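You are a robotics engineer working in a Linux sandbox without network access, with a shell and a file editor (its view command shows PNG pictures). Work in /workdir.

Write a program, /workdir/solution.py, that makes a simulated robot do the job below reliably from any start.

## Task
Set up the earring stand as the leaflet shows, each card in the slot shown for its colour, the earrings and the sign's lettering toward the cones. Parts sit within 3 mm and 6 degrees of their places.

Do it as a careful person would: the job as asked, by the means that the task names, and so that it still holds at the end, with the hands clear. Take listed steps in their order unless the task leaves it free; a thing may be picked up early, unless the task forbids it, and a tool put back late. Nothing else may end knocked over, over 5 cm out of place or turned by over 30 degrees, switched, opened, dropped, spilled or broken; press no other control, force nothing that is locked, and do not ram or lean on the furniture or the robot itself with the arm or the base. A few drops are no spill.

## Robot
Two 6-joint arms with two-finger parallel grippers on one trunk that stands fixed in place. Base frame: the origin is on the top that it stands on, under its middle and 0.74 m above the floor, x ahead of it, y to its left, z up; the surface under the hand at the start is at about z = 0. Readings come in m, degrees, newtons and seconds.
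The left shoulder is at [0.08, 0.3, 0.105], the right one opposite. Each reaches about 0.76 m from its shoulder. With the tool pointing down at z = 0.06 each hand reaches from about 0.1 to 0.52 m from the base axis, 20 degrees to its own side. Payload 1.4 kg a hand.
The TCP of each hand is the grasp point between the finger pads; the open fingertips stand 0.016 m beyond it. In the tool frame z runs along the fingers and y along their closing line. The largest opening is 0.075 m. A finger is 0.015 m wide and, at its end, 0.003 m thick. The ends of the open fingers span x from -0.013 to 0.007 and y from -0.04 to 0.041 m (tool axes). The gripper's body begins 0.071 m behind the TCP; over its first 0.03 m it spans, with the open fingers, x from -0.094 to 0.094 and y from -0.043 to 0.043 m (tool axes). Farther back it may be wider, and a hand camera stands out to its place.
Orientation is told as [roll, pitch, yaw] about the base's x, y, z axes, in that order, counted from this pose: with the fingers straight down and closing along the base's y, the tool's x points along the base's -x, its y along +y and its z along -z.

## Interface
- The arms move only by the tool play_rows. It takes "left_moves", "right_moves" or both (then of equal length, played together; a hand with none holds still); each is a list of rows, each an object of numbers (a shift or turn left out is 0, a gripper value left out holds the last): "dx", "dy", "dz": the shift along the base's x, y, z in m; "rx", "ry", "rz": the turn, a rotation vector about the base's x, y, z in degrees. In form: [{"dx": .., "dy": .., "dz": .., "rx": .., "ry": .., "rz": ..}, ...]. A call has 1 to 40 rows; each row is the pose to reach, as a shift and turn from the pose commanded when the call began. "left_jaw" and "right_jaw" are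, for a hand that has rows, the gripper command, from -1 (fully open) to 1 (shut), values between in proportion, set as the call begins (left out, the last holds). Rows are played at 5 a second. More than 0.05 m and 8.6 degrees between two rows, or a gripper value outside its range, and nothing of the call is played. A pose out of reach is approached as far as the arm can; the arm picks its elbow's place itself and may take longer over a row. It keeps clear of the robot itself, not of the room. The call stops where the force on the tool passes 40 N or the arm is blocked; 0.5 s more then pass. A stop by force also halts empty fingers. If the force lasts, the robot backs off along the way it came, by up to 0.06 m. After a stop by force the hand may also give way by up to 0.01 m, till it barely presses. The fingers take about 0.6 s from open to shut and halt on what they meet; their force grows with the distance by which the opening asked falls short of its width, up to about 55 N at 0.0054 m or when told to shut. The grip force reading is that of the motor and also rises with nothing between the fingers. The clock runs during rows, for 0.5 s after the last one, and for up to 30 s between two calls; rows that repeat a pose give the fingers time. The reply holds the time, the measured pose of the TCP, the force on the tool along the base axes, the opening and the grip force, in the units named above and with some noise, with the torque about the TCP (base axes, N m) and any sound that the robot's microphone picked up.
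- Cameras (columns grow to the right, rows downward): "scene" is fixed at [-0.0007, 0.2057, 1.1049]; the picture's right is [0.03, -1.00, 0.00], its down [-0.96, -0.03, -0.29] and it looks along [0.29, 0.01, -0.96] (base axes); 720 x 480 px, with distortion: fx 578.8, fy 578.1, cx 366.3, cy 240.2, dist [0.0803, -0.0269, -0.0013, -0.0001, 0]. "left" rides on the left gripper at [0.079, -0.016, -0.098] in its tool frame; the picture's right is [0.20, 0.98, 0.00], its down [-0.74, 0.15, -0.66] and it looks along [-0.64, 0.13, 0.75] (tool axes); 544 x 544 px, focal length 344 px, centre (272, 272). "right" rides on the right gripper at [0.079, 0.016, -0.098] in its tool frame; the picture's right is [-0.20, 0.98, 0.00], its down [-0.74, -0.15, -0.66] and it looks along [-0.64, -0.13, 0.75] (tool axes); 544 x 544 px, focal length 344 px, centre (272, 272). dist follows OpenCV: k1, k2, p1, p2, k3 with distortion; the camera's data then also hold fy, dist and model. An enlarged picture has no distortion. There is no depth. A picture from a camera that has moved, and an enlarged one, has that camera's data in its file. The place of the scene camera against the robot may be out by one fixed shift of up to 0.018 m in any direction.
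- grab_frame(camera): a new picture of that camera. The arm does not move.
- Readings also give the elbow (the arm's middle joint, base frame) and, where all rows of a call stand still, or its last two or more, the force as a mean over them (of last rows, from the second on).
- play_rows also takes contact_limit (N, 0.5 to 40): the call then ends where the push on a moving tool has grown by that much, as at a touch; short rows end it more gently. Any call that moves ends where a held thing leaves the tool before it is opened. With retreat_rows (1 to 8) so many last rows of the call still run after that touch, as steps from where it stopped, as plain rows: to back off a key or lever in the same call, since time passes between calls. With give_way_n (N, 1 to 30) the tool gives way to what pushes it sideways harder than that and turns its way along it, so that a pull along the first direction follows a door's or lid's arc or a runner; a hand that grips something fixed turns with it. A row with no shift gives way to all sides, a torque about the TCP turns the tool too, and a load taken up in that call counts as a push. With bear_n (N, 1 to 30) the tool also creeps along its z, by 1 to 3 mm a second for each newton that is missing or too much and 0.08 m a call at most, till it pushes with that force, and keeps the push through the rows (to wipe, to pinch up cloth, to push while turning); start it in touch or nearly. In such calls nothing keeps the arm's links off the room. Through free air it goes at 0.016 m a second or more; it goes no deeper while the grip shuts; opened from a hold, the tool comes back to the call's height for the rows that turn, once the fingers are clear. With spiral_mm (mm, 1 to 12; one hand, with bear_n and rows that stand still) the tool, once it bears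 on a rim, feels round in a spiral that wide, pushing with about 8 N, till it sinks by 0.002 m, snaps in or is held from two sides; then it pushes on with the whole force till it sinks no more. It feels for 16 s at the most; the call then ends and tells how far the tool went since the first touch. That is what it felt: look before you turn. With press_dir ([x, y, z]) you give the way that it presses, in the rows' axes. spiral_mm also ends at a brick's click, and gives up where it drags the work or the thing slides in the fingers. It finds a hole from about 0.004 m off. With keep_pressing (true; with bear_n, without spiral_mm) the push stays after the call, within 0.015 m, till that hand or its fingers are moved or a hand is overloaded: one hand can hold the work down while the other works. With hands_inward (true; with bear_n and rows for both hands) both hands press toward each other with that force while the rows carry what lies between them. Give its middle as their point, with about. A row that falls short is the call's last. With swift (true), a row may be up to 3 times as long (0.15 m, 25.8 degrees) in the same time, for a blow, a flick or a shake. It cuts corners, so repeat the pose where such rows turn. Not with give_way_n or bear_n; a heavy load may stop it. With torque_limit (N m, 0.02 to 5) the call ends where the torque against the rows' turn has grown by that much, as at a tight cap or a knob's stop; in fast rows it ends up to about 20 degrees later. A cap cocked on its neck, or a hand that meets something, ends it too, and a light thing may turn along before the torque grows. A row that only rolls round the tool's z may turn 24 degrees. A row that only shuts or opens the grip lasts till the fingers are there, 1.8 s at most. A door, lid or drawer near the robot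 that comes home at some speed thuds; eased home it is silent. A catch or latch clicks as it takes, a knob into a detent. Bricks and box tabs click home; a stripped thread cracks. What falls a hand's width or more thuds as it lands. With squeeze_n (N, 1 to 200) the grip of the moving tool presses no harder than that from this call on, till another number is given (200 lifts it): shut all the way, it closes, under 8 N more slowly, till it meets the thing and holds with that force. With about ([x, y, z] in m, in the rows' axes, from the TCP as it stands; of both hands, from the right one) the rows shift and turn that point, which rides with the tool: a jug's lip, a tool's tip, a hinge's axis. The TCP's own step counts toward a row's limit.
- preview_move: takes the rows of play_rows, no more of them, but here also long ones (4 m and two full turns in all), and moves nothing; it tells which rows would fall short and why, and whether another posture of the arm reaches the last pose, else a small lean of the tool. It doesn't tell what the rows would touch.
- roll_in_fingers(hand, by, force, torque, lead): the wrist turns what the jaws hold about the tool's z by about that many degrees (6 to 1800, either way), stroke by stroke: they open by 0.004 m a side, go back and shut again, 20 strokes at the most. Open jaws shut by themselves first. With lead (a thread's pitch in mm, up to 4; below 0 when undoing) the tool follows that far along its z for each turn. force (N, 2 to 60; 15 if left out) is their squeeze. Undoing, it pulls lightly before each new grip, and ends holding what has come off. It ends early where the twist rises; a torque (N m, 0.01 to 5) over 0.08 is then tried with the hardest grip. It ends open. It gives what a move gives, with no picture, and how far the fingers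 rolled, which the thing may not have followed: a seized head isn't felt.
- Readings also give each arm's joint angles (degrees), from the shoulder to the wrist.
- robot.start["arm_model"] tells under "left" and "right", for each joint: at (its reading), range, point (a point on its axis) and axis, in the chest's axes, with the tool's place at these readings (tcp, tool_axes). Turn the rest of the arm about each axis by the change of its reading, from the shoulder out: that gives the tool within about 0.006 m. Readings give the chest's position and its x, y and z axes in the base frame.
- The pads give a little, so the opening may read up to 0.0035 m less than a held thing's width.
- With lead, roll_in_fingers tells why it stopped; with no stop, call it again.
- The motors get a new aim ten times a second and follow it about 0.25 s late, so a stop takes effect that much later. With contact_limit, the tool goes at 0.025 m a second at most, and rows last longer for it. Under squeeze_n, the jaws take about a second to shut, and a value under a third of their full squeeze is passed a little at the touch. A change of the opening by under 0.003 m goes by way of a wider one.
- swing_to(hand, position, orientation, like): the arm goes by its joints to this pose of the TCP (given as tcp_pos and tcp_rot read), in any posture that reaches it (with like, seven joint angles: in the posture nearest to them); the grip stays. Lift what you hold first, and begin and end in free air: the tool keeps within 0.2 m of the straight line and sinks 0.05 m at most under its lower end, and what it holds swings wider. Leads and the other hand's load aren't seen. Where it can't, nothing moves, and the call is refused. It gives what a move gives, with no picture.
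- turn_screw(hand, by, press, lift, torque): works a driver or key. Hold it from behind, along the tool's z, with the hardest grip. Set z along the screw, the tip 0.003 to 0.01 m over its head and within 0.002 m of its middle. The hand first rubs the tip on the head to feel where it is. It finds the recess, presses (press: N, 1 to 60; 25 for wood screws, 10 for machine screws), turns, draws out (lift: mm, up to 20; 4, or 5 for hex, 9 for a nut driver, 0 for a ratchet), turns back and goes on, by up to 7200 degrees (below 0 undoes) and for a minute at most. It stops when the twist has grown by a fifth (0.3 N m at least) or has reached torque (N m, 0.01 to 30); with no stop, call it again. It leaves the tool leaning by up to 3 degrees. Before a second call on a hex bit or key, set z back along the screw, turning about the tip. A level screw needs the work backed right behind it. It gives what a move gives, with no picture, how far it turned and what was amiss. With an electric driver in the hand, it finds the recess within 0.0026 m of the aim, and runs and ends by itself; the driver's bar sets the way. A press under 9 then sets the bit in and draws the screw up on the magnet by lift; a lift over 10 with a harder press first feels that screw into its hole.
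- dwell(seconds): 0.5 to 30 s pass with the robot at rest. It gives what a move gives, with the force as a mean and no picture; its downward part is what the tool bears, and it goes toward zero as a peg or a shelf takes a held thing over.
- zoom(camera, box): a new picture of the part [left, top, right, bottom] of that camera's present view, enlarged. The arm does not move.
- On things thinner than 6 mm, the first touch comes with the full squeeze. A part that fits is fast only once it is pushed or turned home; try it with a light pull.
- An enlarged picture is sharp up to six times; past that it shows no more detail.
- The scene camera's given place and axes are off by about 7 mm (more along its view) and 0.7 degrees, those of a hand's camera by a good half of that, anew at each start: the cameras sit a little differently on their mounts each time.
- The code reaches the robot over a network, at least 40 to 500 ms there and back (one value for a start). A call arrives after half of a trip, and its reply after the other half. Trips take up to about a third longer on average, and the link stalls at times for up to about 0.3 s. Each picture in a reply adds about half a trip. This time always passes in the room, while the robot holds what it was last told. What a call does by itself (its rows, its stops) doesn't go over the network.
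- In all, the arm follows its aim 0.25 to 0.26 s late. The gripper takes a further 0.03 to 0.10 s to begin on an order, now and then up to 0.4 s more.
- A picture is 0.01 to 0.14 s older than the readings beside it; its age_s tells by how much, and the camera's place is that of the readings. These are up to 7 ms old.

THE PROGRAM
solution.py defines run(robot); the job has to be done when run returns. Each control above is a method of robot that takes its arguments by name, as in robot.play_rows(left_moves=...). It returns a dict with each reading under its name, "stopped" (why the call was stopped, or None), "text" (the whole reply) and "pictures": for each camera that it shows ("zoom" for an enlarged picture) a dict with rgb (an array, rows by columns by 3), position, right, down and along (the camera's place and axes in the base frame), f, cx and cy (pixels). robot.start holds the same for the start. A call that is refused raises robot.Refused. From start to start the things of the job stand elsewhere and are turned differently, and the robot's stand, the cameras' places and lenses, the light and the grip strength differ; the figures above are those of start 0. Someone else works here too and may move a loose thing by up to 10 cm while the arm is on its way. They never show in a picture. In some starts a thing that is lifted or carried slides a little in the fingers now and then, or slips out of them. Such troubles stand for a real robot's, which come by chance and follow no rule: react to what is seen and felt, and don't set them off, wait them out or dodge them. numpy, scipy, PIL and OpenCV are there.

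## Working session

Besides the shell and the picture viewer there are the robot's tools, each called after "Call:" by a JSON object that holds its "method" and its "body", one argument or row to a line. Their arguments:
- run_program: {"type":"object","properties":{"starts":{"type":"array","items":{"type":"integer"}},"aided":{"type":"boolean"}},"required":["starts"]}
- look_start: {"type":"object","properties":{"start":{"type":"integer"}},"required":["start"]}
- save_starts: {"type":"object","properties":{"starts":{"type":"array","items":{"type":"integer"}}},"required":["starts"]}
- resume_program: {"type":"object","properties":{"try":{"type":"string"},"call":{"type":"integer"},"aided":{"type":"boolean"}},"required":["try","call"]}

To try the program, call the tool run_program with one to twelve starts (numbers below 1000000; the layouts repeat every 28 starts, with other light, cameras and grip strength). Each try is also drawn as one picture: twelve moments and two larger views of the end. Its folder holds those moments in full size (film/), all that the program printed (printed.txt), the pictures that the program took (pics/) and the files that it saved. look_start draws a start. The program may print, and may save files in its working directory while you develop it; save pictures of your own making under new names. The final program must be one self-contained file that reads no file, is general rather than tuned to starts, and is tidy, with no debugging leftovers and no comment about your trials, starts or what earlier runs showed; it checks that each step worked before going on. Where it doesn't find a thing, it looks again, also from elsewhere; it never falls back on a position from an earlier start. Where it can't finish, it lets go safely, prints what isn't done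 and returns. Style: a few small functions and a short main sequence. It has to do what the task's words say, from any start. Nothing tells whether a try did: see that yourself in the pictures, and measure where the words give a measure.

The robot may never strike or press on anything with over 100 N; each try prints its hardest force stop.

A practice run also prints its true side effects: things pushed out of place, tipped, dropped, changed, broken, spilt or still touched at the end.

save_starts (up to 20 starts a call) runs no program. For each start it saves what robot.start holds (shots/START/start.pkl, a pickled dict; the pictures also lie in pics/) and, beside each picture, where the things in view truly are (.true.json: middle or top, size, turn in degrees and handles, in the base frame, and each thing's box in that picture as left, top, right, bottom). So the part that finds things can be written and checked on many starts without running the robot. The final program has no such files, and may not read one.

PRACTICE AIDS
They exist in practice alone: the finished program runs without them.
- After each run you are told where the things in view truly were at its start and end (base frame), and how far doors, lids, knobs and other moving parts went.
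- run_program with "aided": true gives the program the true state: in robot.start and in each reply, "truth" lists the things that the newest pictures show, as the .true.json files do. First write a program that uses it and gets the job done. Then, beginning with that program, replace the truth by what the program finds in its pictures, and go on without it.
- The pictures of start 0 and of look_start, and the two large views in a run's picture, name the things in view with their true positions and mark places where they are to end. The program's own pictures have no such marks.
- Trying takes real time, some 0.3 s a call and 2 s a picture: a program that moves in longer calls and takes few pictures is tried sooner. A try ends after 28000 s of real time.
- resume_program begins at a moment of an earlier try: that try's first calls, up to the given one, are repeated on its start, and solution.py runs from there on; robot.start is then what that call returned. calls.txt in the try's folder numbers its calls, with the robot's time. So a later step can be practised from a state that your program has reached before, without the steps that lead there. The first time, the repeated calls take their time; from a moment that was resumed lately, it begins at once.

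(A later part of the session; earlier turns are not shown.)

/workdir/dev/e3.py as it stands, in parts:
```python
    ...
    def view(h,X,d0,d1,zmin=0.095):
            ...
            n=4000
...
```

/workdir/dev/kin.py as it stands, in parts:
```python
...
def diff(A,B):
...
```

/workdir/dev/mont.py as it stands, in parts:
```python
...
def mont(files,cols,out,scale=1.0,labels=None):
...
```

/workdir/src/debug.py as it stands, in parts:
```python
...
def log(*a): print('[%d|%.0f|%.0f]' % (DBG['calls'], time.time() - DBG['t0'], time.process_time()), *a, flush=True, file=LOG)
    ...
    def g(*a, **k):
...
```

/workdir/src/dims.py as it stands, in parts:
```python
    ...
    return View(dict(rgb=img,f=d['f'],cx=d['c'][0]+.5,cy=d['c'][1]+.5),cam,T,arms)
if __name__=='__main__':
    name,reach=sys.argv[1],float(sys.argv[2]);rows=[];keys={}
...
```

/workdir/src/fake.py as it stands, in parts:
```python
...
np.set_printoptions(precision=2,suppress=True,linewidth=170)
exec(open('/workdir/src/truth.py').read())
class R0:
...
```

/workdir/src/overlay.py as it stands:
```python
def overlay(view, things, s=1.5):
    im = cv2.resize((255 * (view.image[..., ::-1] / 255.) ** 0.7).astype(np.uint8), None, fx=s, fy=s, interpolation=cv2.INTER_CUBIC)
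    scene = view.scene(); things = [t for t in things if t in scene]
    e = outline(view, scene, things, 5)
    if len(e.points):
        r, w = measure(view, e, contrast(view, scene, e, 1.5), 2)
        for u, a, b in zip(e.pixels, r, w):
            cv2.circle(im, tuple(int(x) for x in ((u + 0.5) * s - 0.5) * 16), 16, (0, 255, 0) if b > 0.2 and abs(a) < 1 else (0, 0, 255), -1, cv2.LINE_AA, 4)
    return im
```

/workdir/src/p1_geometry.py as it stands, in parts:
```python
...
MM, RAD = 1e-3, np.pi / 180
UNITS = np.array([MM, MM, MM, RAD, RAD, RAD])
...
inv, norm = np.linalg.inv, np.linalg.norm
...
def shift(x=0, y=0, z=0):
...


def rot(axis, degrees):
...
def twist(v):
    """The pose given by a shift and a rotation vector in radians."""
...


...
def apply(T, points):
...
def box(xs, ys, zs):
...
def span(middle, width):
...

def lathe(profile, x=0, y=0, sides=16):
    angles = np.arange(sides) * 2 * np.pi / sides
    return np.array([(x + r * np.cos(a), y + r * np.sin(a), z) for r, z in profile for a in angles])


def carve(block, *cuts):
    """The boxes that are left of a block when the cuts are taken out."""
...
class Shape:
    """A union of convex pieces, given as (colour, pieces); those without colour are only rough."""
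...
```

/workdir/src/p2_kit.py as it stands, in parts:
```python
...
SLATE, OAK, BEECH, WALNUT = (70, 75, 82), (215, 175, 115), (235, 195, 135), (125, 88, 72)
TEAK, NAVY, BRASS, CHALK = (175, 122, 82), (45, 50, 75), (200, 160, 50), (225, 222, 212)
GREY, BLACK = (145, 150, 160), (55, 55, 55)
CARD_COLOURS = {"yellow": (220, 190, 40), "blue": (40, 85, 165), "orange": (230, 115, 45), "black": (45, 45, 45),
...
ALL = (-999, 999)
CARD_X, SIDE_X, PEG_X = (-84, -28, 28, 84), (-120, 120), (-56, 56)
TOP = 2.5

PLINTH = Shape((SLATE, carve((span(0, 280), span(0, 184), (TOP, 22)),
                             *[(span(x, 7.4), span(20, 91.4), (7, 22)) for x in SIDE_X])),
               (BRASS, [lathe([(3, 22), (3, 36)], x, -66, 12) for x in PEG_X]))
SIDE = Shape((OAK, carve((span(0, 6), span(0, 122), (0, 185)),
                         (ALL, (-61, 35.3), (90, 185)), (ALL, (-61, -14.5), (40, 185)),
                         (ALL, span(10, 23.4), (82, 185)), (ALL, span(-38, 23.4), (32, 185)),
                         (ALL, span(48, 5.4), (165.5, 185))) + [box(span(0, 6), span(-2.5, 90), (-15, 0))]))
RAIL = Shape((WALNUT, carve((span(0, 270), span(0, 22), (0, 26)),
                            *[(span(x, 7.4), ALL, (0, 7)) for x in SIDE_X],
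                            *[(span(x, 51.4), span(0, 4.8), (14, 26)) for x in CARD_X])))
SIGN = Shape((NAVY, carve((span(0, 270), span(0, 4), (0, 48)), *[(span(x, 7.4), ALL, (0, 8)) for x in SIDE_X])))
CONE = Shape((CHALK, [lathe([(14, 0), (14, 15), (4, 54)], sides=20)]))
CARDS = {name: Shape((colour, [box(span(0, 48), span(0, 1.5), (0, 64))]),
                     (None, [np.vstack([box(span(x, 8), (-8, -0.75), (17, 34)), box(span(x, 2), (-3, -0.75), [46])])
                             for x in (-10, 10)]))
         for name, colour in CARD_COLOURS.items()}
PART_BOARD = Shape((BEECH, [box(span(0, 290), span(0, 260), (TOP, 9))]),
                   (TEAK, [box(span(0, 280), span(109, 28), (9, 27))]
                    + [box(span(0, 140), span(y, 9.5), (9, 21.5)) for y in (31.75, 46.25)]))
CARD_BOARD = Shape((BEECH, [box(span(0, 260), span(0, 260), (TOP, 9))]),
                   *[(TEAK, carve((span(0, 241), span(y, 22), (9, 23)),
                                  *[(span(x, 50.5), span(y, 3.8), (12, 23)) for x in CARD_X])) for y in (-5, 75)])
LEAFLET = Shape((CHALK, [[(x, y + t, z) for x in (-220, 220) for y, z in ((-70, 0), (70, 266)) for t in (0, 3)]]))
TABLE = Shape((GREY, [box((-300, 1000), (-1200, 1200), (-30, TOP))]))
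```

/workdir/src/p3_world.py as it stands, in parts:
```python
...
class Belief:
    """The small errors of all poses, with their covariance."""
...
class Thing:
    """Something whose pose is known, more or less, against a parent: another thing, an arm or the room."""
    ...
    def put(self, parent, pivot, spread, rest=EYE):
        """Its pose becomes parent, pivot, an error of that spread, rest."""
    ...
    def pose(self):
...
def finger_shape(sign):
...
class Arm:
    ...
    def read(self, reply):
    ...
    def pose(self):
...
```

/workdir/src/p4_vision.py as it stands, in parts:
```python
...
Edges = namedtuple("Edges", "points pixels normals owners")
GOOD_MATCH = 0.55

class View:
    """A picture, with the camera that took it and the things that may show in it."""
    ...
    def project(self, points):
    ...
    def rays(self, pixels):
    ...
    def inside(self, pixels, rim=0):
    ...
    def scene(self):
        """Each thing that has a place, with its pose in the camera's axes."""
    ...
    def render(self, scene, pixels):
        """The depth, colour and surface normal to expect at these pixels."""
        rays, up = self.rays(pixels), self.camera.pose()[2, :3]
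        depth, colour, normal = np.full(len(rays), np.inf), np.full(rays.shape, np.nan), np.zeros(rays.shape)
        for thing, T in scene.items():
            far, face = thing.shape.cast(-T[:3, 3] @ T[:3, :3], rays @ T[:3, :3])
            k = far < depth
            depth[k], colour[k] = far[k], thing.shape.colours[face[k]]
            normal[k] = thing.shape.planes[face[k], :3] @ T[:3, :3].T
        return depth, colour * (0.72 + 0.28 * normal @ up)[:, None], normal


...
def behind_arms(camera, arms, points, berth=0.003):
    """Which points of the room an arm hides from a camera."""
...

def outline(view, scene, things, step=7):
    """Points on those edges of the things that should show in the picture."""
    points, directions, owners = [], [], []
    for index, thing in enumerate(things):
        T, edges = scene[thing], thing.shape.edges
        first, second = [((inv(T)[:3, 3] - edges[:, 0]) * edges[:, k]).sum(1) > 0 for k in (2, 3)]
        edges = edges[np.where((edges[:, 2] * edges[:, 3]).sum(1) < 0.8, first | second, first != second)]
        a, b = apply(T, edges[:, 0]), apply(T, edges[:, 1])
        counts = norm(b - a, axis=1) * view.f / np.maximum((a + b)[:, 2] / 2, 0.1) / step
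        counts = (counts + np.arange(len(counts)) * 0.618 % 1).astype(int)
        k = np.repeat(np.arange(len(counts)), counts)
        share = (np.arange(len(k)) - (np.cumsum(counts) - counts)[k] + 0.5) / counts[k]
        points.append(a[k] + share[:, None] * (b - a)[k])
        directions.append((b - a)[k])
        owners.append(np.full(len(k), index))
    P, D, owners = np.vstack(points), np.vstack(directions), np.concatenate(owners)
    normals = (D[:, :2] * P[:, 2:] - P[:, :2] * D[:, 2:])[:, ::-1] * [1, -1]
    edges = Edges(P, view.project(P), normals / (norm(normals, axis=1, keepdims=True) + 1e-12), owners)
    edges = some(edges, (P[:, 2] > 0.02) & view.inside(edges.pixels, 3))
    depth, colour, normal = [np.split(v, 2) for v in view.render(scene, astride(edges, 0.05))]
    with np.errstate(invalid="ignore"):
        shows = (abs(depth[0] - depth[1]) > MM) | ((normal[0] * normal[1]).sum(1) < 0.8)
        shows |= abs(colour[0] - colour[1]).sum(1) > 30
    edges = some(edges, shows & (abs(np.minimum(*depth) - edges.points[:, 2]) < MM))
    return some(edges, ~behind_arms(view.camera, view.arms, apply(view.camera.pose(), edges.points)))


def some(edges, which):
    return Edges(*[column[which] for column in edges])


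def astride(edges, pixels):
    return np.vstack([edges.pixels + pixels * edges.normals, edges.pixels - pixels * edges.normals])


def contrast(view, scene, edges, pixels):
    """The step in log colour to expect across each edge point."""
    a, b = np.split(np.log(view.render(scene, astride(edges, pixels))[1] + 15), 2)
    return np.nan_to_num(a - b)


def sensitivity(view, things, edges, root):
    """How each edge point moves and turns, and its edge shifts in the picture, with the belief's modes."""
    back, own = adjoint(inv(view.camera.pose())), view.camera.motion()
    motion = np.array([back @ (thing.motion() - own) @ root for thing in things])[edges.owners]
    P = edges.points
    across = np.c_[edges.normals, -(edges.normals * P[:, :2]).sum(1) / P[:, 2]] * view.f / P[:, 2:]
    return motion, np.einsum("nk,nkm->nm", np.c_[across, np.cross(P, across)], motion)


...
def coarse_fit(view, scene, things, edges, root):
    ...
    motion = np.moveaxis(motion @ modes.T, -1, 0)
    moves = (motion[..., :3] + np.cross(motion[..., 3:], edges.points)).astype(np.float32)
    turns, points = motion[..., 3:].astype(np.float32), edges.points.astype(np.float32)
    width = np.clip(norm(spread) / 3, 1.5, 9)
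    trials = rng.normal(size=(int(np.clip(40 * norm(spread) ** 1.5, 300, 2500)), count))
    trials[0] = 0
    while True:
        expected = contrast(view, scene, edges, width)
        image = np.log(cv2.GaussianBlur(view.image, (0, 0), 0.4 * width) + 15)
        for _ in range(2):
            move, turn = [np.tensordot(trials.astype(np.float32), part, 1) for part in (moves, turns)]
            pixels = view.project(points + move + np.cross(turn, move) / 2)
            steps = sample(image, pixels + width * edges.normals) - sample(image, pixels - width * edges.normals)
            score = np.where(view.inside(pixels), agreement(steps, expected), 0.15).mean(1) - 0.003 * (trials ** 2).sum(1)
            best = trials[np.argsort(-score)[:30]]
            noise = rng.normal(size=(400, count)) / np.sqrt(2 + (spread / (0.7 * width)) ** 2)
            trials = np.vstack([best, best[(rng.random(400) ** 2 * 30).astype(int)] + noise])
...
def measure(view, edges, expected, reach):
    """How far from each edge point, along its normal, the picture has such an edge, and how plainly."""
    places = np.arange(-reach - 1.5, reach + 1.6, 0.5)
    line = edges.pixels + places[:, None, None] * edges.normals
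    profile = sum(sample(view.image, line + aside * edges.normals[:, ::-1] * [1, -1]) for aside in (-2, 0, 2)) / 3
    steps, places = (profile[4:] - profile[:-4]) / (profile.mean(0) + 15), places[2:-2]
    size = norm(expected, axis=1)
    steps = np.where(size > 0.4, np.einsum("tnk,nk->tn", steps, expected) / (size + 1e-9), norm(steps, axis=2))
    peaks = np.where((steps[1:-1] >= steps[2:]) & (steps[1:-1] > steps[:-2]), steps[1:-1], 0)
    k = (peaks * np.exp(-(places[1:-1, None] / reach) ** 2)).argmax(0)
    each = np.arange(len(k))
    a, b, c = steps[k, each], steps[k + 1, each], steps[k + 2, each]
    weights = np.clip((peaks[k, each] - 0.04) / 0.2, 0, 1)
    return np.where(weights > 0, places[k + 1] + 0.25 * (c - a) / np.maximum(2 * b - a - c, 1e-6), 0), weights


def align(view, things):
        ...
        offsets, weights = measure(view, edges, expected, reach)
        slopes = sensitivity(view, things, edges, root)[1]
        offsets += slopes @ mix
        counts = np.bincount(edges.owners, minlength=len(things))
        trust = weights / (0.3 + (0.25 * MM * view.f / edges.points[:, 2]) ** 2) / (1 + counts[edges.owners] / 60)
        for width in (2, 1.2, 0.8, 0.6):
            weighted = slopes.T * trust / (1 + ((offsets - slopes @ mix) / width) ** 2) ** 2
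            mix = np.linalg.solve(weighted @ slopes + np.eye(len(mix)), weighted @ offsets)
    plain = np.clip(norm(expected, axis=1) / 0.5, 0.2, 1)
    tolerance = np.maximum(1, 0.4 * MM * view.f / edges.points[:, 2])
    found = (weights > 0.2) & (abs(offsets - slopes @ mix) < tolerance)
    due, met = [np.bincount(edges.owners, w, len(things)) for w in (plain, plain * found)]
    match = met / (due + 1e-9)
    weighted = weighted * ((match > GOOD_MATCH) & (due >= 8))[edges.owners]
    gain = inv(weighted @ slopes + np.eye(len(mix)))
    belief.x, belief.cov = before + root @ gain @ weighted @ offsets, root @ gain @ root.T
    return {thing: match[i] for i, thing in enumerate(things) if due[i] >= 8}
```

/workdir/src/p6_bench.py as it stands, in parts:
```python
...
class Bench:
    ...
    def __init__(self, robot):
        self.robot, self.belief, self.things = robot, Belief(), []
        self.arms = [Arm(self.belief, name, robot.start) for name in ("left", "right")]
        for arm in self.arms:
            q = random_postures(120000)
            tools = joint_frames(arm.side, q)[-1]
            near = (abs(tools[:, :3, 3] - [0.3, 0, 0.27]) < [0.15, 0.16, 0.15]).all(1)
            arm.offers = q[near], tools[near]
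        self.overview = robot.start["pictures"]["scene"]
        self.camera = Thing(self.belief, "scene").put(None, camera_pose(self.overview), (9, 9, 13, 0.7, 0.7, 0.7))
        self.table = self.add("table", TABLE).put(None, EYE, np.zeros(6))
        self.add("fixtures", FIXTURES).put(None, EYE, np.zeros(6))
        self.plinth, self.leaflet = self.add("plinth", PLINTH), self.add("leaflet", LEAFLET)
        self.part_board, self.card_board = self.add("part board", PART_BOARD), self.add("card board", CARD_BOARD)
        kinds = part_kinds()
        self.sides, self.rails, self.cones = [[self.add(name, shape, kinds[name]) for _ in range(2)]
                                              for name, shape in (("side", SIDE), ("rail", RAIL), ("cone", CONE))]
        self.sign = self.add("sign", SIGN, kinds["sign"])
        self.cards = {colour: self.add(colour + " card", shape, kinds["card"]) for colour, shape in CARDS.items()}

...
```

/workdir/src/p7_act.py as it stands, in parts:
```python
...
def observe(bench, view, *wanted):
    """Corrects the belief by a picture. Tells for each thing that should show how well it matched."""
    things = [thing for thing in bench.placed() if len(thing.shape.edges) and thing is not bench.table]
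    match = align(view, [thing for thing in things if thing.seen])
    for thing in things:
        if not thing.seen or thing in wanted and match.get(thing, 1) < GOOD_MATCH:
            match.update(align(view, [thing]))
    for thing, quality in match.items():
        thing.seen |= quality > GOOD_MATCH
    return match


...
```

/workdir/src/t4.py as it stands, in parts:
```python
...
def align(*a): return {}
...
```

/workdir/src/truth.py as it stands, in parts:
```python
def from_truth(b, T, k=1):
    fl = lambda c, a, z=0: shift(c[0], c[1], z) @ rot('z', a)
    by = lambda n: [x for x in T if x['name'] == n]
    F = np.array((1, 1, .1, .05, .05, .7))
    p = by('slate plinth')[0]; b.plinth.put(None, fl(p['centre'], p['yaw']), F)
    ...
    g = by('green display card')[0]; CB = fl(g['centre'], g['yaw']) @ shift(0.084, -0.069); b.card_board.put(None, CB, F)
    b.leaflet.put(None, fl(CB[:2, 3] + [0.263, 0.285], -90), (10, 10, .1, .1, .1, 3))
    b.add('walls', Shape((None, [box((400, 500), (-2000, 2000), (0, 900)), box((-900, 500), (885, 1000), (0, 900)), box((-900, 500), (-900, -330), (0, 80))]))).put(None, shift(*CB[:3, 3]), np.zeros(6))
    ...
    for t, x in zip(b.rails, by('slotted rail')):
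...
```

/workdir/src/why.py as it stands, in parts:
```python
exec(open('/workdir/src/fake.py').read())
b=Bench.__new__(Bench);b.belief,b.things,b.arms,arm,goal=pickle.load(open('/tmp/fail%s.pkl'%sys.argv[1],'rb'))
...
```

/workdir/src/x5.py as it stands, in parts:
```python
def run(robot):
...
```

View /workdir/v/a.png

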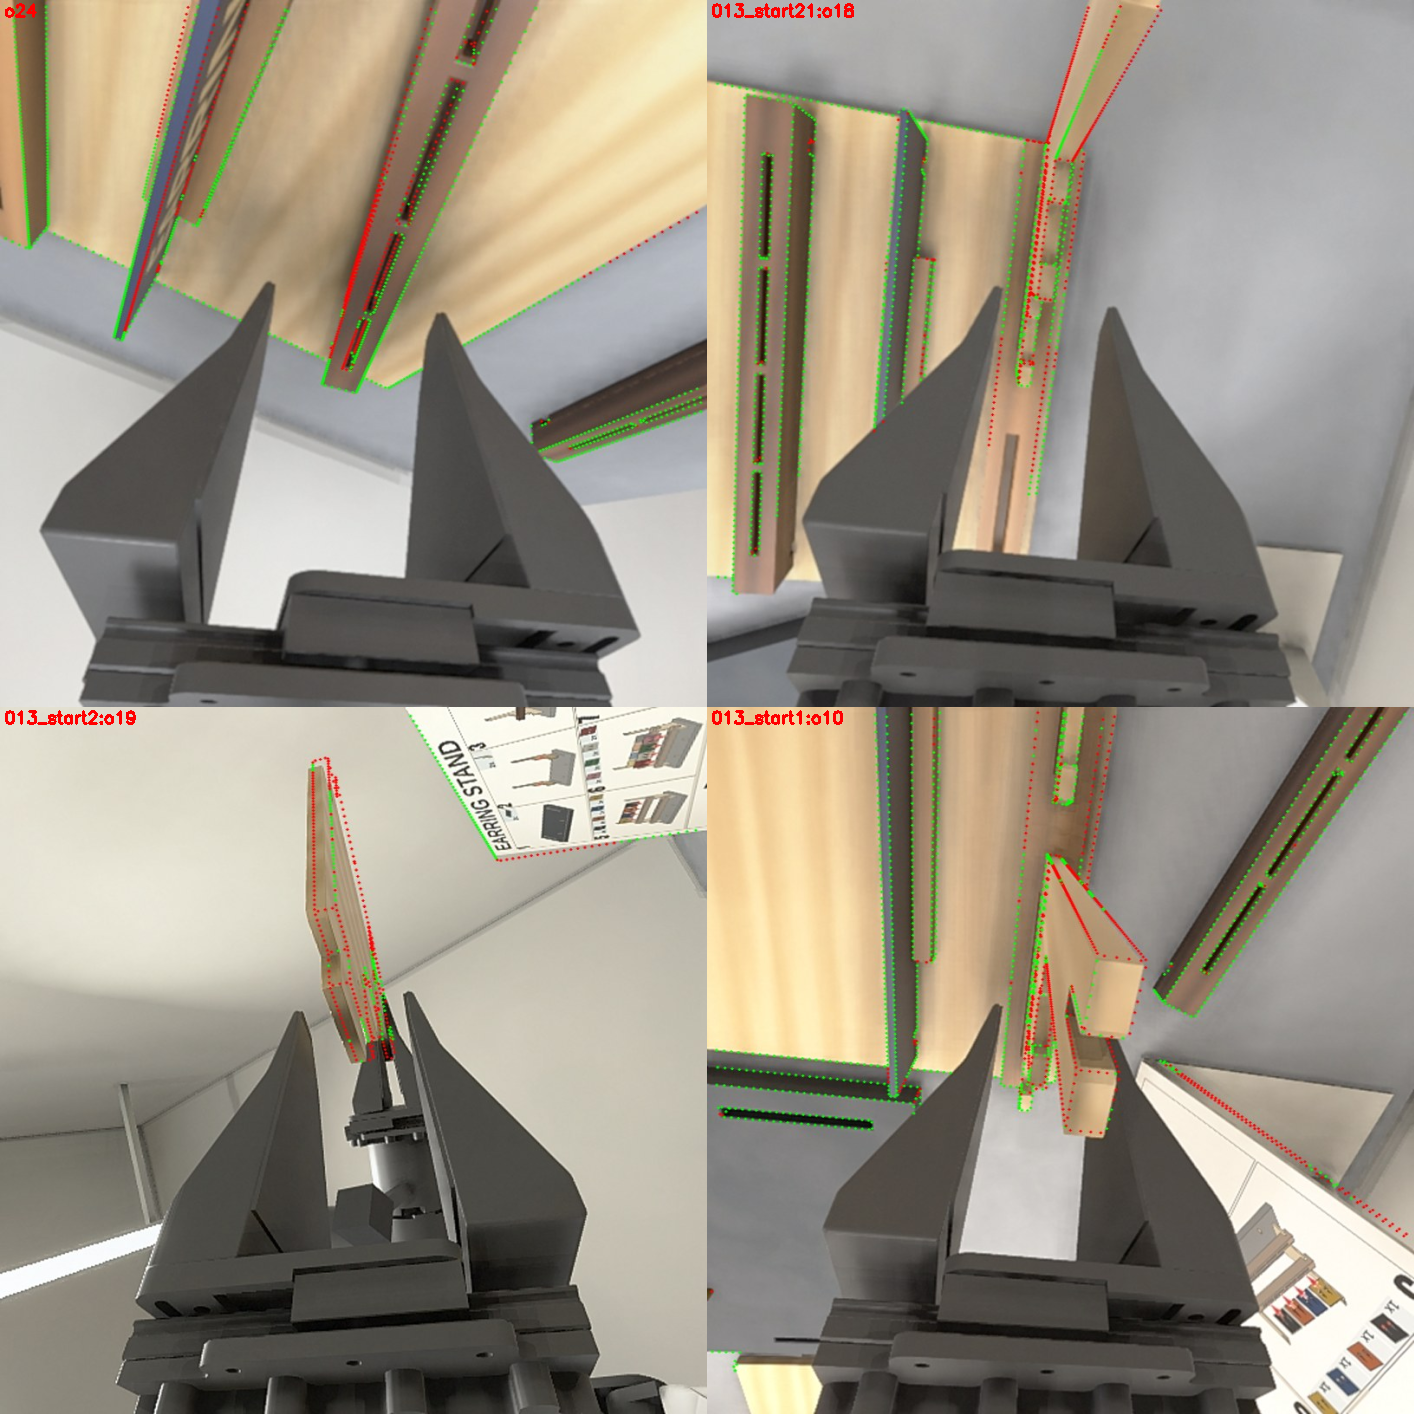

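```bash
cd /workdir/src; cat > vb.py <<'E'
# vision benchmark on saved views: vb.py run...   (repeatability, match when there, match when displaced)
exec(open('/workdir/src/fake.py').read());exec(open('/workdir/src/overlay.py').read())
SH={'table':TABLE,'plinth':PLINTH,'part board':PART_BOARD,'card board':CARD_BOARD,'side':SIDE,'rail':RAIL,'cone':CONE,'sign':SIGN,'leaflet':LEAFLET,**{k+' card':v for k,v in CARDS.items()}}
FG=[finger_shape(1),finger_shape(-1)]
class FA:
    def __init__(s,sp): s.sp=sp
    def spheres(s): return s.sp
def rebuild(d):
    B=Belief();cam=Thing(B,d['cam']).put(None,d['T'],np.zeros(6));things=[];nf=0
    for n,T,p in d['things']:
        if n=='finger': sh=FG[nf%2];nf+=1
        elif n in SH: sh=SH[n]
        else: continue
        t=Thing(B,n,sh).put(None,T,np.zeros(6));t.held=p;things.append(t)
    arms=[FA(s) for s in d['spheres']]
    class Cam:
        belief=B;parent={'left':arms[0],'right':arms[1]}.get(d['cam']);pose=staticmethod(cam.pose);motion=staticmethod(cam.motion)
    return View(dict(rgb=cv2.imdecode(d['png'],1),f=d['f'],cx=d['c'][0]+.5,cy=d['c'][1]+.5),Cam,things,arms)
def views(runs):
    for r in runs:
        for d in pickle.load(open(f'/workdir/runs/{r}/views.pkl','rb')): yield r,d
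if __name__=='__main__' and 'NOMAIN' not in globals():
    R={};g=np.random.default_rng(1);sp=np.array([1.5,1.5,1.5,.8,.8,.8])
    for r,d in views(sys.argv[1:]):
        v=rebuild(d)
        for t in v.things:
            if t.name in('table','finger','leaflet'): continue
            T=t.pose();c=shift(*t.shape.middle);P=outline(v,v.scene(),[t]).points
            if len(P)<25: continue
            P=apply(inv(T)@d['T'],P);N=outline(v,v.scene(),[t]).normals;res=[];px=[]
            for k in range(3):
                e=g.normal(size=6)*sp*UNITS*.7
                if k==2: a=g.random()*7;e[:3]=T[:3,:3].T@[np.cos(a),np.sin(a),0]*g.uniform(.015,.06);e[3:]=T[:3,:3].T@[0,0,g.normal()*.15]
                t.put(None,T@c@twist(e),sp,inv(c));res.append(align(v,[t]).get(t,np.nan));px.append(v.project(apply(inv(d['T'])@t.pose(),P)))
            t.put(None,T,np.zeros(6))
            rep=np.sqrt((((px[0]-px[1])*N).sum(1)**2).mean())
            R.setdefault(('card' if t.name.endswith(' card') else t.name,'scene' if d['cam']=='scene' else 'hand'),[]).append((*res,rep,r[-7:],d['n'],t.name))
    for k,x in sorted(R.items()):
        a=np.array([y[:4] for y in x],float);pc=lambda v,p:np.nanpercentile(v,p).round(2)
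        print(k,len(x),'there',pc(a[:,:2],[2,10,50]),'gone',pc(a[:,2],[50,90,98]),'rep',pc(a[:,3],[50,90]),[(y[4],y[5],round(float(min(y[:2])),2)) for y in sorted(x,key=lambda y:np.nan_to_num(min(y[:2]),nan=1))[:2]])
E
export OMP_NUM_THREADS=1; time python vb.py 013_start0 013_start2 013_start21 013_start1 2>&1 | grep -v Warn
```

```text
('card', 'hand') 67 there [0.52 0.61 0.84] gone [0.22 0.48 0.72] rep [0.22 1.3 ] [('_start0', 6, 0.42), ('_start0', 20, 0.47)]
('card', 'scene') 17 there [0.44 0.6  0.81] gone [0.23 0.67 0.71] rep [0.34 1.03] [('_start0', 21, 0.31), ('_start0', 21, 0.57)]
('card board', 'hand') 29 there [0.71 0.84 0.94] gone [0.16 0.36 0.54] rep [0.15 0.28] [('_start2', 4, 0.7), ('_start0', 19, 0.78)]
('card board', 'scene') 12 there [0.85 0.89 0.93] gone [0.16 0.24 0.25] rep [0.12 0.22] [('start21', 15, 0.84), ('_start2', 16, 0.86)]
('cone', 'hand') 4 there [0.86 0.87 0.92] gone [0.21 0.32 0.35] rep [0.15 0.22] [('_start1', 9, 0.86), ('_start1', 6, 0.87)]
('part board', 'hand') 37 there [0.61 0.72 0.95] gone [0.16 0.46 0.69] rep [0.12 0.33] [('_start0', 10, 0.59), ('_start0', 18, 0.61)]
('part board', 'scene') 12 there [0.74 0.82 0.91] gone [0.24 0.5  0.75] rep [0.16 0.35] [('start21', 15, 0.69), ('_start0', 21, 0.81)]
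('plinth', 'hand') 39 there [0.66 0.78 0.95] gone [0.07 0.25 0.53] rep [0.07 0.31] [('_start0', 2, 0.64), ('_start0', 5, 0.65)]
('plinth', 'scene') 12 there [0.78 0.8  0.91] gone [0.1  0.3  0.52] rep [0.07 0.11] [('_start2', 14, 0.77), ('start21', 17, 0.78)]
('rail', 'hand') 34 there [0.36 0.74 0.92] gone [0.2  0.4  0.69] rep [0.15 0.37] [('_start1', 3, 0.28), ('_start0', 24, 0.33)]
('rail', 'scene') 17 there [0.22 0.71 0.93] gone [0.23 0.39 0.51] rep [0.09 0.23] [('_start1', 1, 0.21), ('_start0', 1, 0.64)]
('side', 'hand') 53 there [0.41 0.57 0.79] gone [0.13 0.37 0.43] rep [0.32 2.66] [('start21', 18, 0.3), ('_start1', 10, 0.4)]
('side', 'scene') 17 there [0.56 0.64 0.85] gone [0.17 0.27 0.29] rep [0.16 0.44] [('start21', 1, 0.56), ('_start1', 1, 0.57)]
('sign', 'hand') 28 there [0.61 0.8  0.95] gone [0.17 0.39 0.54] rep [0.14 0.3 ] [('_start0', 13, 0.59), ('_start0', 24, 0.6)]
('sign', 'scene') 8 there [0.63 0.63 0.77] gone [0.11 0.29 0.32] rep [0.21 0.47] [('_start1', 1, 0.63), ('_start2', 1, 0.63)]
real	1m57.315s
user	1m54.792s
sys	0m2.429s
```

```bash
cd /workdir/src; cp p4_vision.py /tmp/p4_old.py; python - <<'E'
s=open('p2_kit.py').read()
s=s.replace('''PLINTH = Shape((SLATE, carve((span(0, 280), span(0, 184), (TOP, 22)),
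                             *[(span(x, 7.4), span(20, 91.4), (7, 22)) for x in SIDE_X])),
''','''PLINTH = Shape((SLATE, [box(span(0, 280), span(0, 184), (TOP, 22))]),
               (SHADE, [slot(x, 20, 7.4, 91.4, 22) for x in SIDE_X]),
''')
s=s.replace('''RAIL = Shape((WALNUT, carve((span(0, 270), span(0, 22), (0, 26)),
                            *[(span(x, 7.4), ALL, (0, 7)) for x in SIDE_X],
                            *[(span(x, 51.4), span(0, 4.8), (14, 26)) for x in CARD_X])))
''','''RAIL = Shape((WALNUT, carve((span(0, 270), span(0, 22), (0, 26)), *[(span(x, 7.4), ALL, (0, 7)) for x in SIDE_X])),
             (SHADE, [slot(x, 0, 51.4, 4.8, 26) for x in CARD_X]))
''')
s=s.replace('''                   *[(TEAK, carve((span(0, 241), span(y, 22), (9, 23)),
                                  *[(span(x, 50.5), span(y, 3.8), (12, 23)) for x in CARD_X])) for y in (-5, 75)])
''','''                   (TEAK, [box(span(0, 241), span(y, 22), (9, 23)) for y in (-5, 75)]))
''')
s=s.replace("GREY, BLACK = (145, 150, 160), (55, 55, 55)","GREY, BLACK, SHADE = (145, 150, 160), (55, 55, 55), (18, 15, 13)")
open('p2_kit.py','w').write(s)
s=open('p1_geometry.py').read()
s=s.replace('''def lathe(''','''def slot(x, y, length, width, top):
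    """The dark mouth of a slot."""
    return box(span(x, length), span(y, width), (top - 0.1, top + 0.05))


def lathe(''')
open('p1_geometry.py','w').write(s)
s=open('p4_vision.py').read()
s=s.replace('''        rays, up = self.rays(pixels), self.camera.pose()[2, :3]
''','''        rays = self.rays(pixels)
''').replace("return depth, colour * (0.72 + 0.28 * normal @ up)[:, None], normal","return depth, colour, normal")
a=s.index('def outline(');b=s.index('def sensitivity')
s=s[:a]+'''def outline(view, scene, things, step=7):
    """Points on those edges of the things that should show in the picture."""
    points, directions, owners = [], [], []
    for index, thing in enumerate(things):
        T, edges = scene[thing], thing.shape.edges
        first, second = [((inv(T)[:3, 3] - edges[:, 0]) * edges[:, k]).sum(1) > 0 for k in (2, 3)]
        edges = edges[np.where((edges[:, 2] * edges[:, 3]).sum(1) < 0.8, first | second, first != second)]
        a, b = apply(T, edges[:, 0]), apply(T, edges[:, 1])
        counts = (3 * norm(b - a, axis=1) * view.f / np.maximum((a + b)[:, 2] / 2, 0.1) / step).astype(int) + 1
        k = np.repeat(np.arange(len(counts)), counts)
        share = (np.arange(len(k)) - (np.cumsum(counts) - counts)[k] + 0.5) / counts[k]
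        points.append(a[k] + share[:, None] * (b - a)[k])
        directions.append((b - a)[k] / counts[k, None])
        owners.append(np.full(len(k), index))
    P, D, owners = np.vstack(points), np.vstack(directions), np.concatenate(owners)
    normals = (D[:, :2] * P[:, 2:] - P[:, :2] * D[:, 2:])[:, ::-1] * [1, -1]
    lengths = norm(normals, axis=1) + 1e-12
    run = np.cumsum(view.f * lengths / np.maximum(P[:, 2], 0.02) ** 2) // step
    edges = Edges(P, view.project(P), normals / lengths[:, None], owners)
    edges = some(edges, (P[:, 2] > 0.02) & view.inside(edges.pixels, 3) & (np.diff(run, prepend=0) > 0))
    depth, colour, normal = [np.split(v, 2) for v in view.render(scene, astride(edges, 0.05))]
    with np.errstate(invalid="ignore"):
        crease = (abs(depth[0] - depth[1]) > MM) | ((normal[0] * normal[1]).sum(1) < 0.8)
    alike = (colour[0] == colour[1]).all(1)
    front = (crease | ~alike) & (abs(np.minimum(*depth) - edges.points[:, 2]) < MM)
    edges, alike = some(edges, front), alike[front]
    alone = np.equal(*np.split(view.render(scene, astride(edges, 3))[1], 2)).all(1)
    return some(edges, (alone | ~alike) & ~behind_arms(view.camera, view.arms, apply(view.camera.pose(), edges.points)))


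def some(edges, which):
    return Edges(*[column[which] for column in edges])


def astride(edges, pixels):
    return np.vstack([edges.pixels + pixels * edges.normals, edges.pixels - pixels * edges.normals])


def stress_hue(logs):
    return logs @ np.float32(2 * np.eye(3) - 1 / 3)


def contrast(view, scene, edges, pixels):
    """The step in log colour to expect across each edge point, whatever the shading; what is unknown counts as grey."""
    a, b = np.split(np.log(view.render(scene, astride(edges, pixels))[1] + 15), 2)
    hue = np.nan_to_num(a - a.mean(1, keepdims=True)) - np.nan_to_num(b - b.mean(1, keepdims=True))
    light = np.nan_to_num((a - b).mean(1, keepdims=True))
    return 2 * hue + light - np.clip(light, -0.25, 0.25)


'''+s[b:]
s=s.replace("image = np.log(cv2.GaussianBlur(view.image, (0, 0), 0.4 * width) + 15)","image = stress_hue(np.log(cv2.GaussianBlur(view.image, (0, 0), 0.4 * width) + 15))")
s=s.replace('''for aside in (-2, 0, 2)) / 3
    steps, places = (profile[4:] - profile[:-4]) / (profile.mean(0) + 15), places[2:-2]
    size = norm(expected, axis=1)
    steps = np.where(size > 0.4, np.einsum("tnk,nk->tn", steps, expected) / (size + 1e-9), norm(steps, axis=2))
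''','''for aside in range(-3, 4, 2)) / 4
    steps, places = stress_hue((profile[4:] - profile[:-4]) / (profile.mean(0) + 15)), places[2:-2]
    size, strength = norm(expected, axis=1), norm(steps, axis=2)
    cosine = np.einsum("tnk,nk->tn", steps, expected) / (size * strength + 1e-9)
    steps = strength * np.where(size > 0.35, np.clip(4 * cosine, 0, 1), 1)
''')
s=s.replace("plain = np.clip(norm(expected, axis=1) / 0.5, 0.2, 1)","plain = np.clip(norm(expected, axis=1) / 0.6, 0.15, 1)")
open('p4_vision.py','w').write(s)
E
export OMP_NUM_THREADS=1; time python vb.py 013_start0 013_start2 013_start21 013_start1 2>&1 | grep -v Warn
```

```text
('card', 'hand') 18 there [0.8  0.84 1.  ] gone [0.33 0.49 0.56] rep [0.17 0.4 ] [('_start0', 22, 0.79), ('_start1', 6, 0.84)]
('card board', 'hand') 27 there [0.54 0.76 0.93] gone [0.22 0.5  0.68] rep [0.19 1.32] [('_start1', 8, 0.47), ('_start2', 4, 0.53)]
('card board', 'scene') 12 there [0.9  0.92 0.98] gone [0.16 0.24 0.26] rep [0.13 0.93] [('_start0', 16, 0.89), ('_start0', 23, 0.91)]
('part board', 'hand') 36 there [0.68 0.83 0.95] gone [0.15 0.37 0.43] rep [0.18 0.82] [('_start0', 3, 0.53), ('_start0', 10, 0.75)]
('part board', 'scene') 11 there [0.89 0.9  0.99] gone [0.23 0.42 0.46] rep [0.38 0.66] [('_start2', 1, 0.89), ('start21', 1, 0.89)]
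('plinth', 'hand') 39 there [0.63 0.84 0.96] gone [0.15 0.48 0.7 ] rep [0.09 0.93] [('_start2', 11, 0.59), ('_start0', 2, 0.61)]
('plinth', 'scene') 12 there [0.81 0.87 0.98] gone [0.06 0.29 0.32] rep [0.12 0.26] [('start21', 15, 0.8), ('start21', 17, 0.86)]
('rail', 'hand') 30 there [0.69 0.79 0.95] gone [0.2  0.56 0.63] rep [0.12 0.24] [('_start0', 24, 0.67), ('_start0', 13, 0.78)]
('rail', 'scene') 16 there [0.86 0.89 0.96] gone [0.27 0.44 0.49] rep [0.12 0.19] [('_start2', 14, 0.86), ('start21', 17, 0.87)]
('side', 'hand') 53 there [0.75 0.82 0.93] gone [0.14 0.38 0.45] rep [0.32 1.31] [('start21', 18, 0.73), ('_start1', 5, 0.75)]
('side', 'scene') 15 there [0.71 0.77 0.94] gone [0.18 0.34 0.54] rep [0.16 0.49] [('_start2', 1, 0.67), ('_start0', 1, 0.73)]
('sign', 'hand') 27 there [0.94 0.94 0.97] gone [0.21 0.41 0.55] rep [0.17 0.55] [('start21', 8, 0.89), ('_start2', 10, 0.94)]
('sign', 'scene') 8 there [0.89 0.9  0.96] gone [0.23 0.31 0.34] rep [0.17 0.31] [('_start0', 1, 0.89), ('start21', 1, 0.89)]
real	1m25.134s
user	1m23.776s
sys	0m1.590s
```

```bash
cd /workdir/src; export OMP_NUM_THREADS=1; cat > vo.py <<'E'
# vo.py cols scale run:n ...  refit saved views and show overlays
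NOMAIN=1;exec(open('/workdir/src/vb.py').read())
ims=[]
for a in sys.argv[3:]:
    r,n=a.split(':');d=[d for _,d in views([r]) if d['n']==int(n)][0];v=rebuild(d);T=[t for t in v.things if t.name not in('table','finger','leaflet')];m={}
    for t in T:
        c=shift(*t.shape.middle);t.put(None,t.pose()@c,np.array([1.5,1.5,1.5,.8,.8,.8]),inv(c));m.update(align(v,[t]))
    print(a,' '.join('%s%.0f'%(t.name[:4],x*100) for t,x in m.items()));ims.append(overlay(v,T,float(sys.argv[2])))
mont(ims,int(sys.argv[1]),'/workdir/v/a.png',1,sys.argv[3:])
E
python vo.py 2 1.3 013_start1:8 013_start2:11 013_start0:2 013_start2:19
```

```text
013_start1:8 plin88 part99 card50 sign96
013_start2:11 plin54 part92 side83 sign96
013_start0:2 plin72 part99 side95 rail82 sign98
013_start2:19 side88
```

View /workdir/v/a.png

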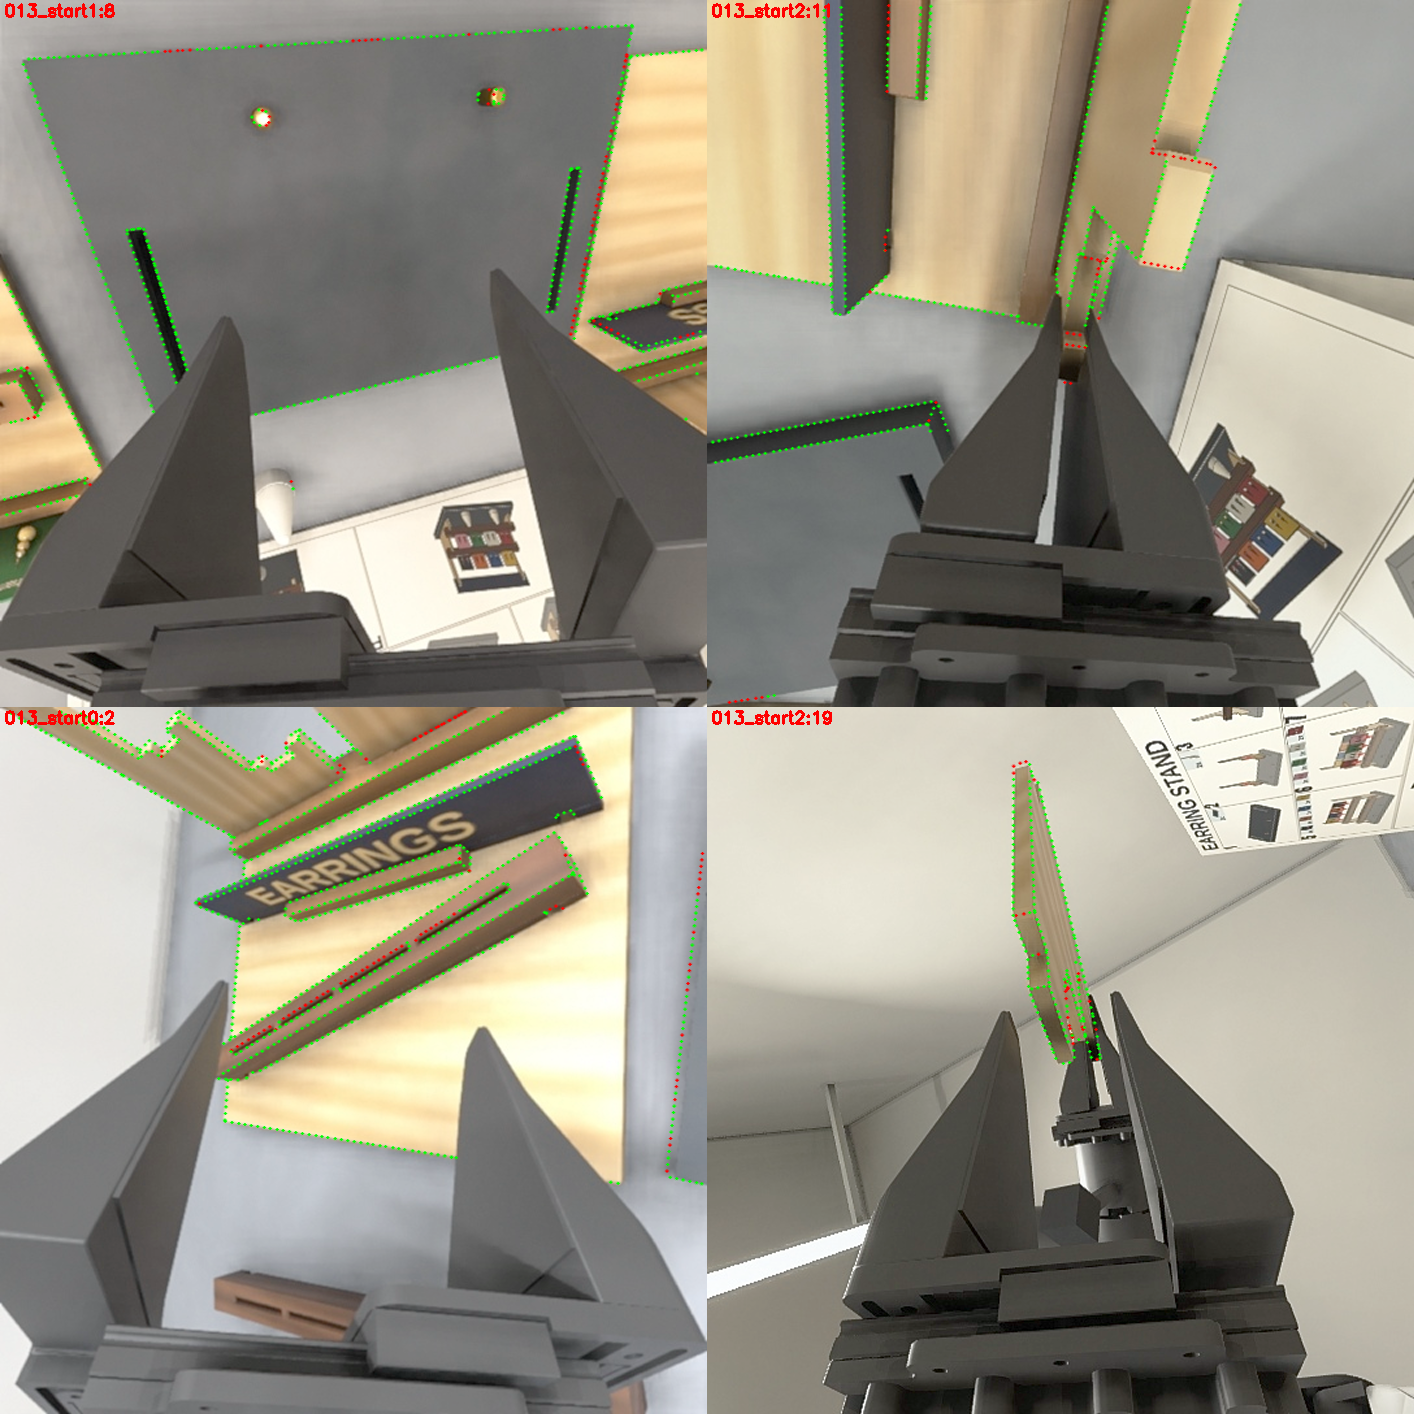

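```bash
cd /workdir/src; python vw.py 013_start0 2 1.0 1 013_start2:1 013_start21:1 013_start1:1
```

```text
(no output)
```

View /workdir/v/a.png

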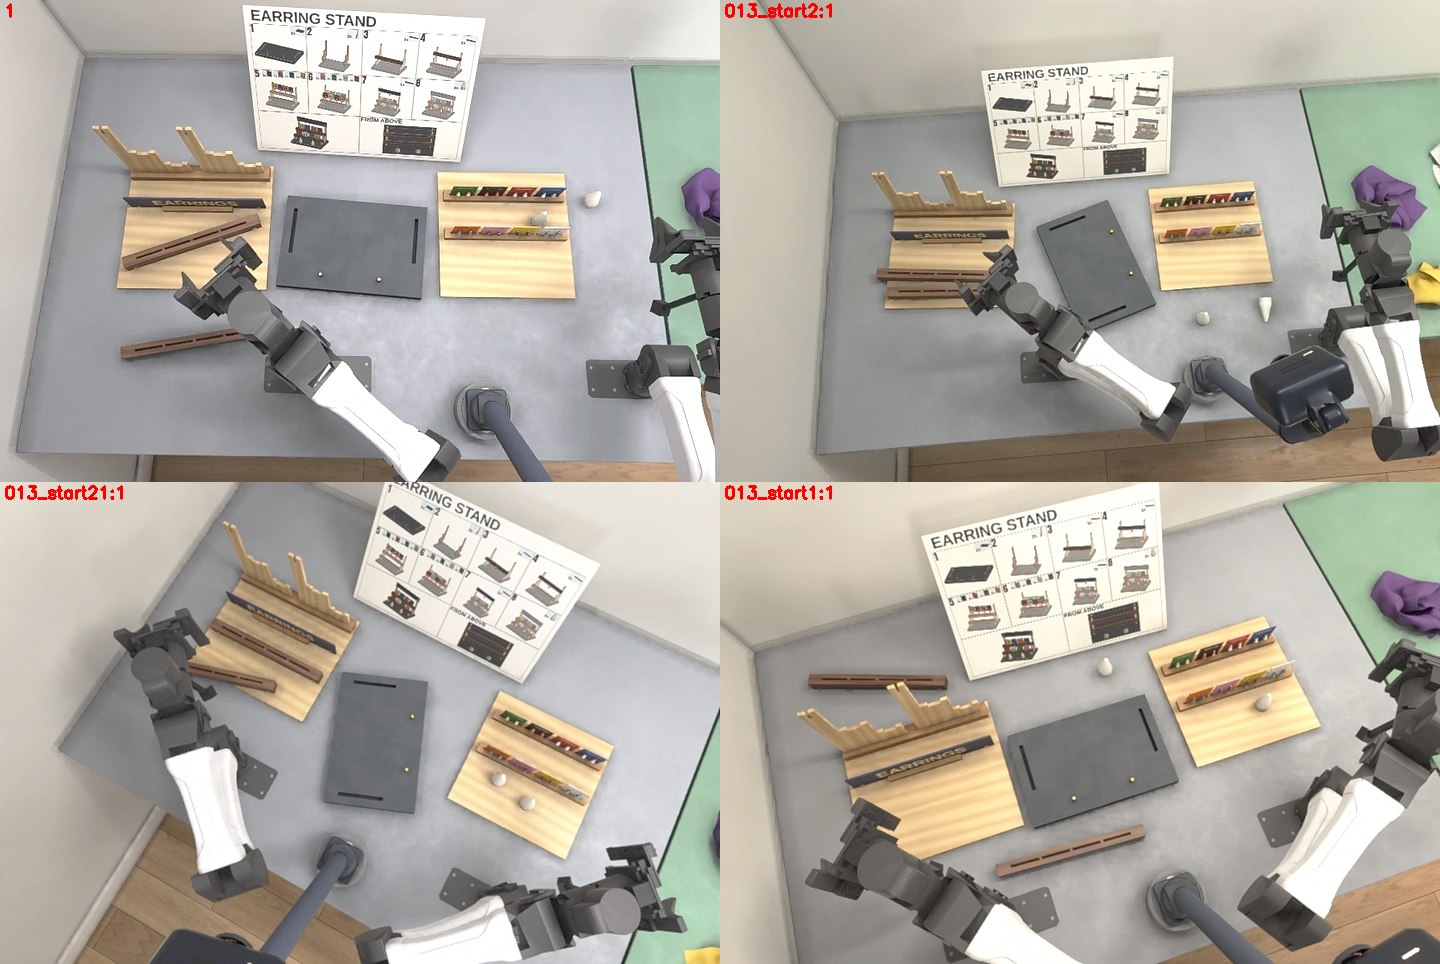

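```bash
cd /workdir/src; export OMP_NUM_THREADS=1; cat > /tmp/lf.py <<'E'
NOMAIN=1;exec(open('/workdir/src/vb.py').read())
from scipy.optimize import least_squares
O={0:[(242.5,5.5),(485.5,18.5),(258.5,150),(459.5,162)],2:[(261.5,70),(453,57),(276,186.5),(446,172)],21:[None,(599.5,82),(354,113),(528,199)],1:[(200.5,53),None,(248,197),(447,144)]}
D={s:[d for _,d in views([f'013_start{s}']) if d['n']==1][0] for s in O}
def f(p):
    w,h,l,z0=p[:4];r=[]
    for i,s in enumerate(O):
        T=shift(p[4+3*i],p[5+3*i])@rot('z',p[6+3*i]);P=apply(inv(D[s]['T'])@T,np.array([[-w/2,l,h],[w/2,l,h],[-w/2,0,z0],[w/2,0,z0]]))
        u=D[s]['f']*P[:,:2]/P[:,2:]+D[s]['c']
        r+=[x for a,b in zip(u,O[s]) if b for x in a-b]
    return r+[(z0-.0025)*300]
r=least_squares(f,[.44,.266,.1,.0025]+[.55,.2,-90]*4);print(r.x[:4]*1e3,r.x[4:].reshape(4,3).round(4).tolist(),np.std(r.fun))
for s in O: print([(n,T[:2,3].round(3).tolist()) for n,T,p in D[s]['things'] if 'board' in n])
E
python /tmp/lf.py
```

```text
[423.88 255.88 153.76   2.75] [[0.5061, 0.2306, -92.8831], [0.5128, 0.2246, -90.3622], [0.5181, 0.0407, -90.7607], [0.5222, 0.0211, -92.1976]] 1.1436708237009676
[('part board', [0.346, 0.551]), ('card board', [0.339, -0.061])]
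[('part board', [0.339, 0.549]), ('card board', [0.339, -0.061])]
[('part board', [0.339, 0.355]), ('card board', [0.339, -0.261])]
[('part board', [0.338, 0.355]), ('card board', [0.339, -0.261])]
```

```bash
cd /workdir/src; python - <<'E'
s=open('p2_kit.py').read()
s=s.replace('''LEAFLET = Shape((CHALK, [[(x, y + t, z) for x in (-220, 220) for y, z in ((-70, 0), (70, 266)) for t in (0, 3)]]))''',
'''LEAFLET = Shape((PAPER, [[(x, y, z) for x in (-212, 212) for y, z in ((0, TOP), (154, 256), (154, TOP))]]))''')
s=s.replace("GREY, BLACK, SHADE = (145, 150, 160), (55, 55, 55), (18, 15, 13)","GREY, BLACK, SHADE, PAPER = (145, 150, 160), (55, 55, 55), (18, 15, 13), (245, 242, 232)")
open('p2_kit.py','w').write(s)
s=open('truth.py').read()
s=s.replace("[0.263, 0.285], -90)","[0.174, 0.289], -91)")
open('truth.py','w').write(s)
s=open('p7_act.py').read()
s=s.replace("and thing is not bench.table]","and thing not in (bench.table, bench.leaflet)]")
open('p7_act.py','w').write(s)
E
sed -i 's/^GOOD_MATCH = 0.55/GOOD_MATCH = 0.6/' p4_vision.py; ./build.sh overlay.py truth.py debug.py xcommon.py x6.py x5.py
```

```text
1408 /workdir/solution.py
```

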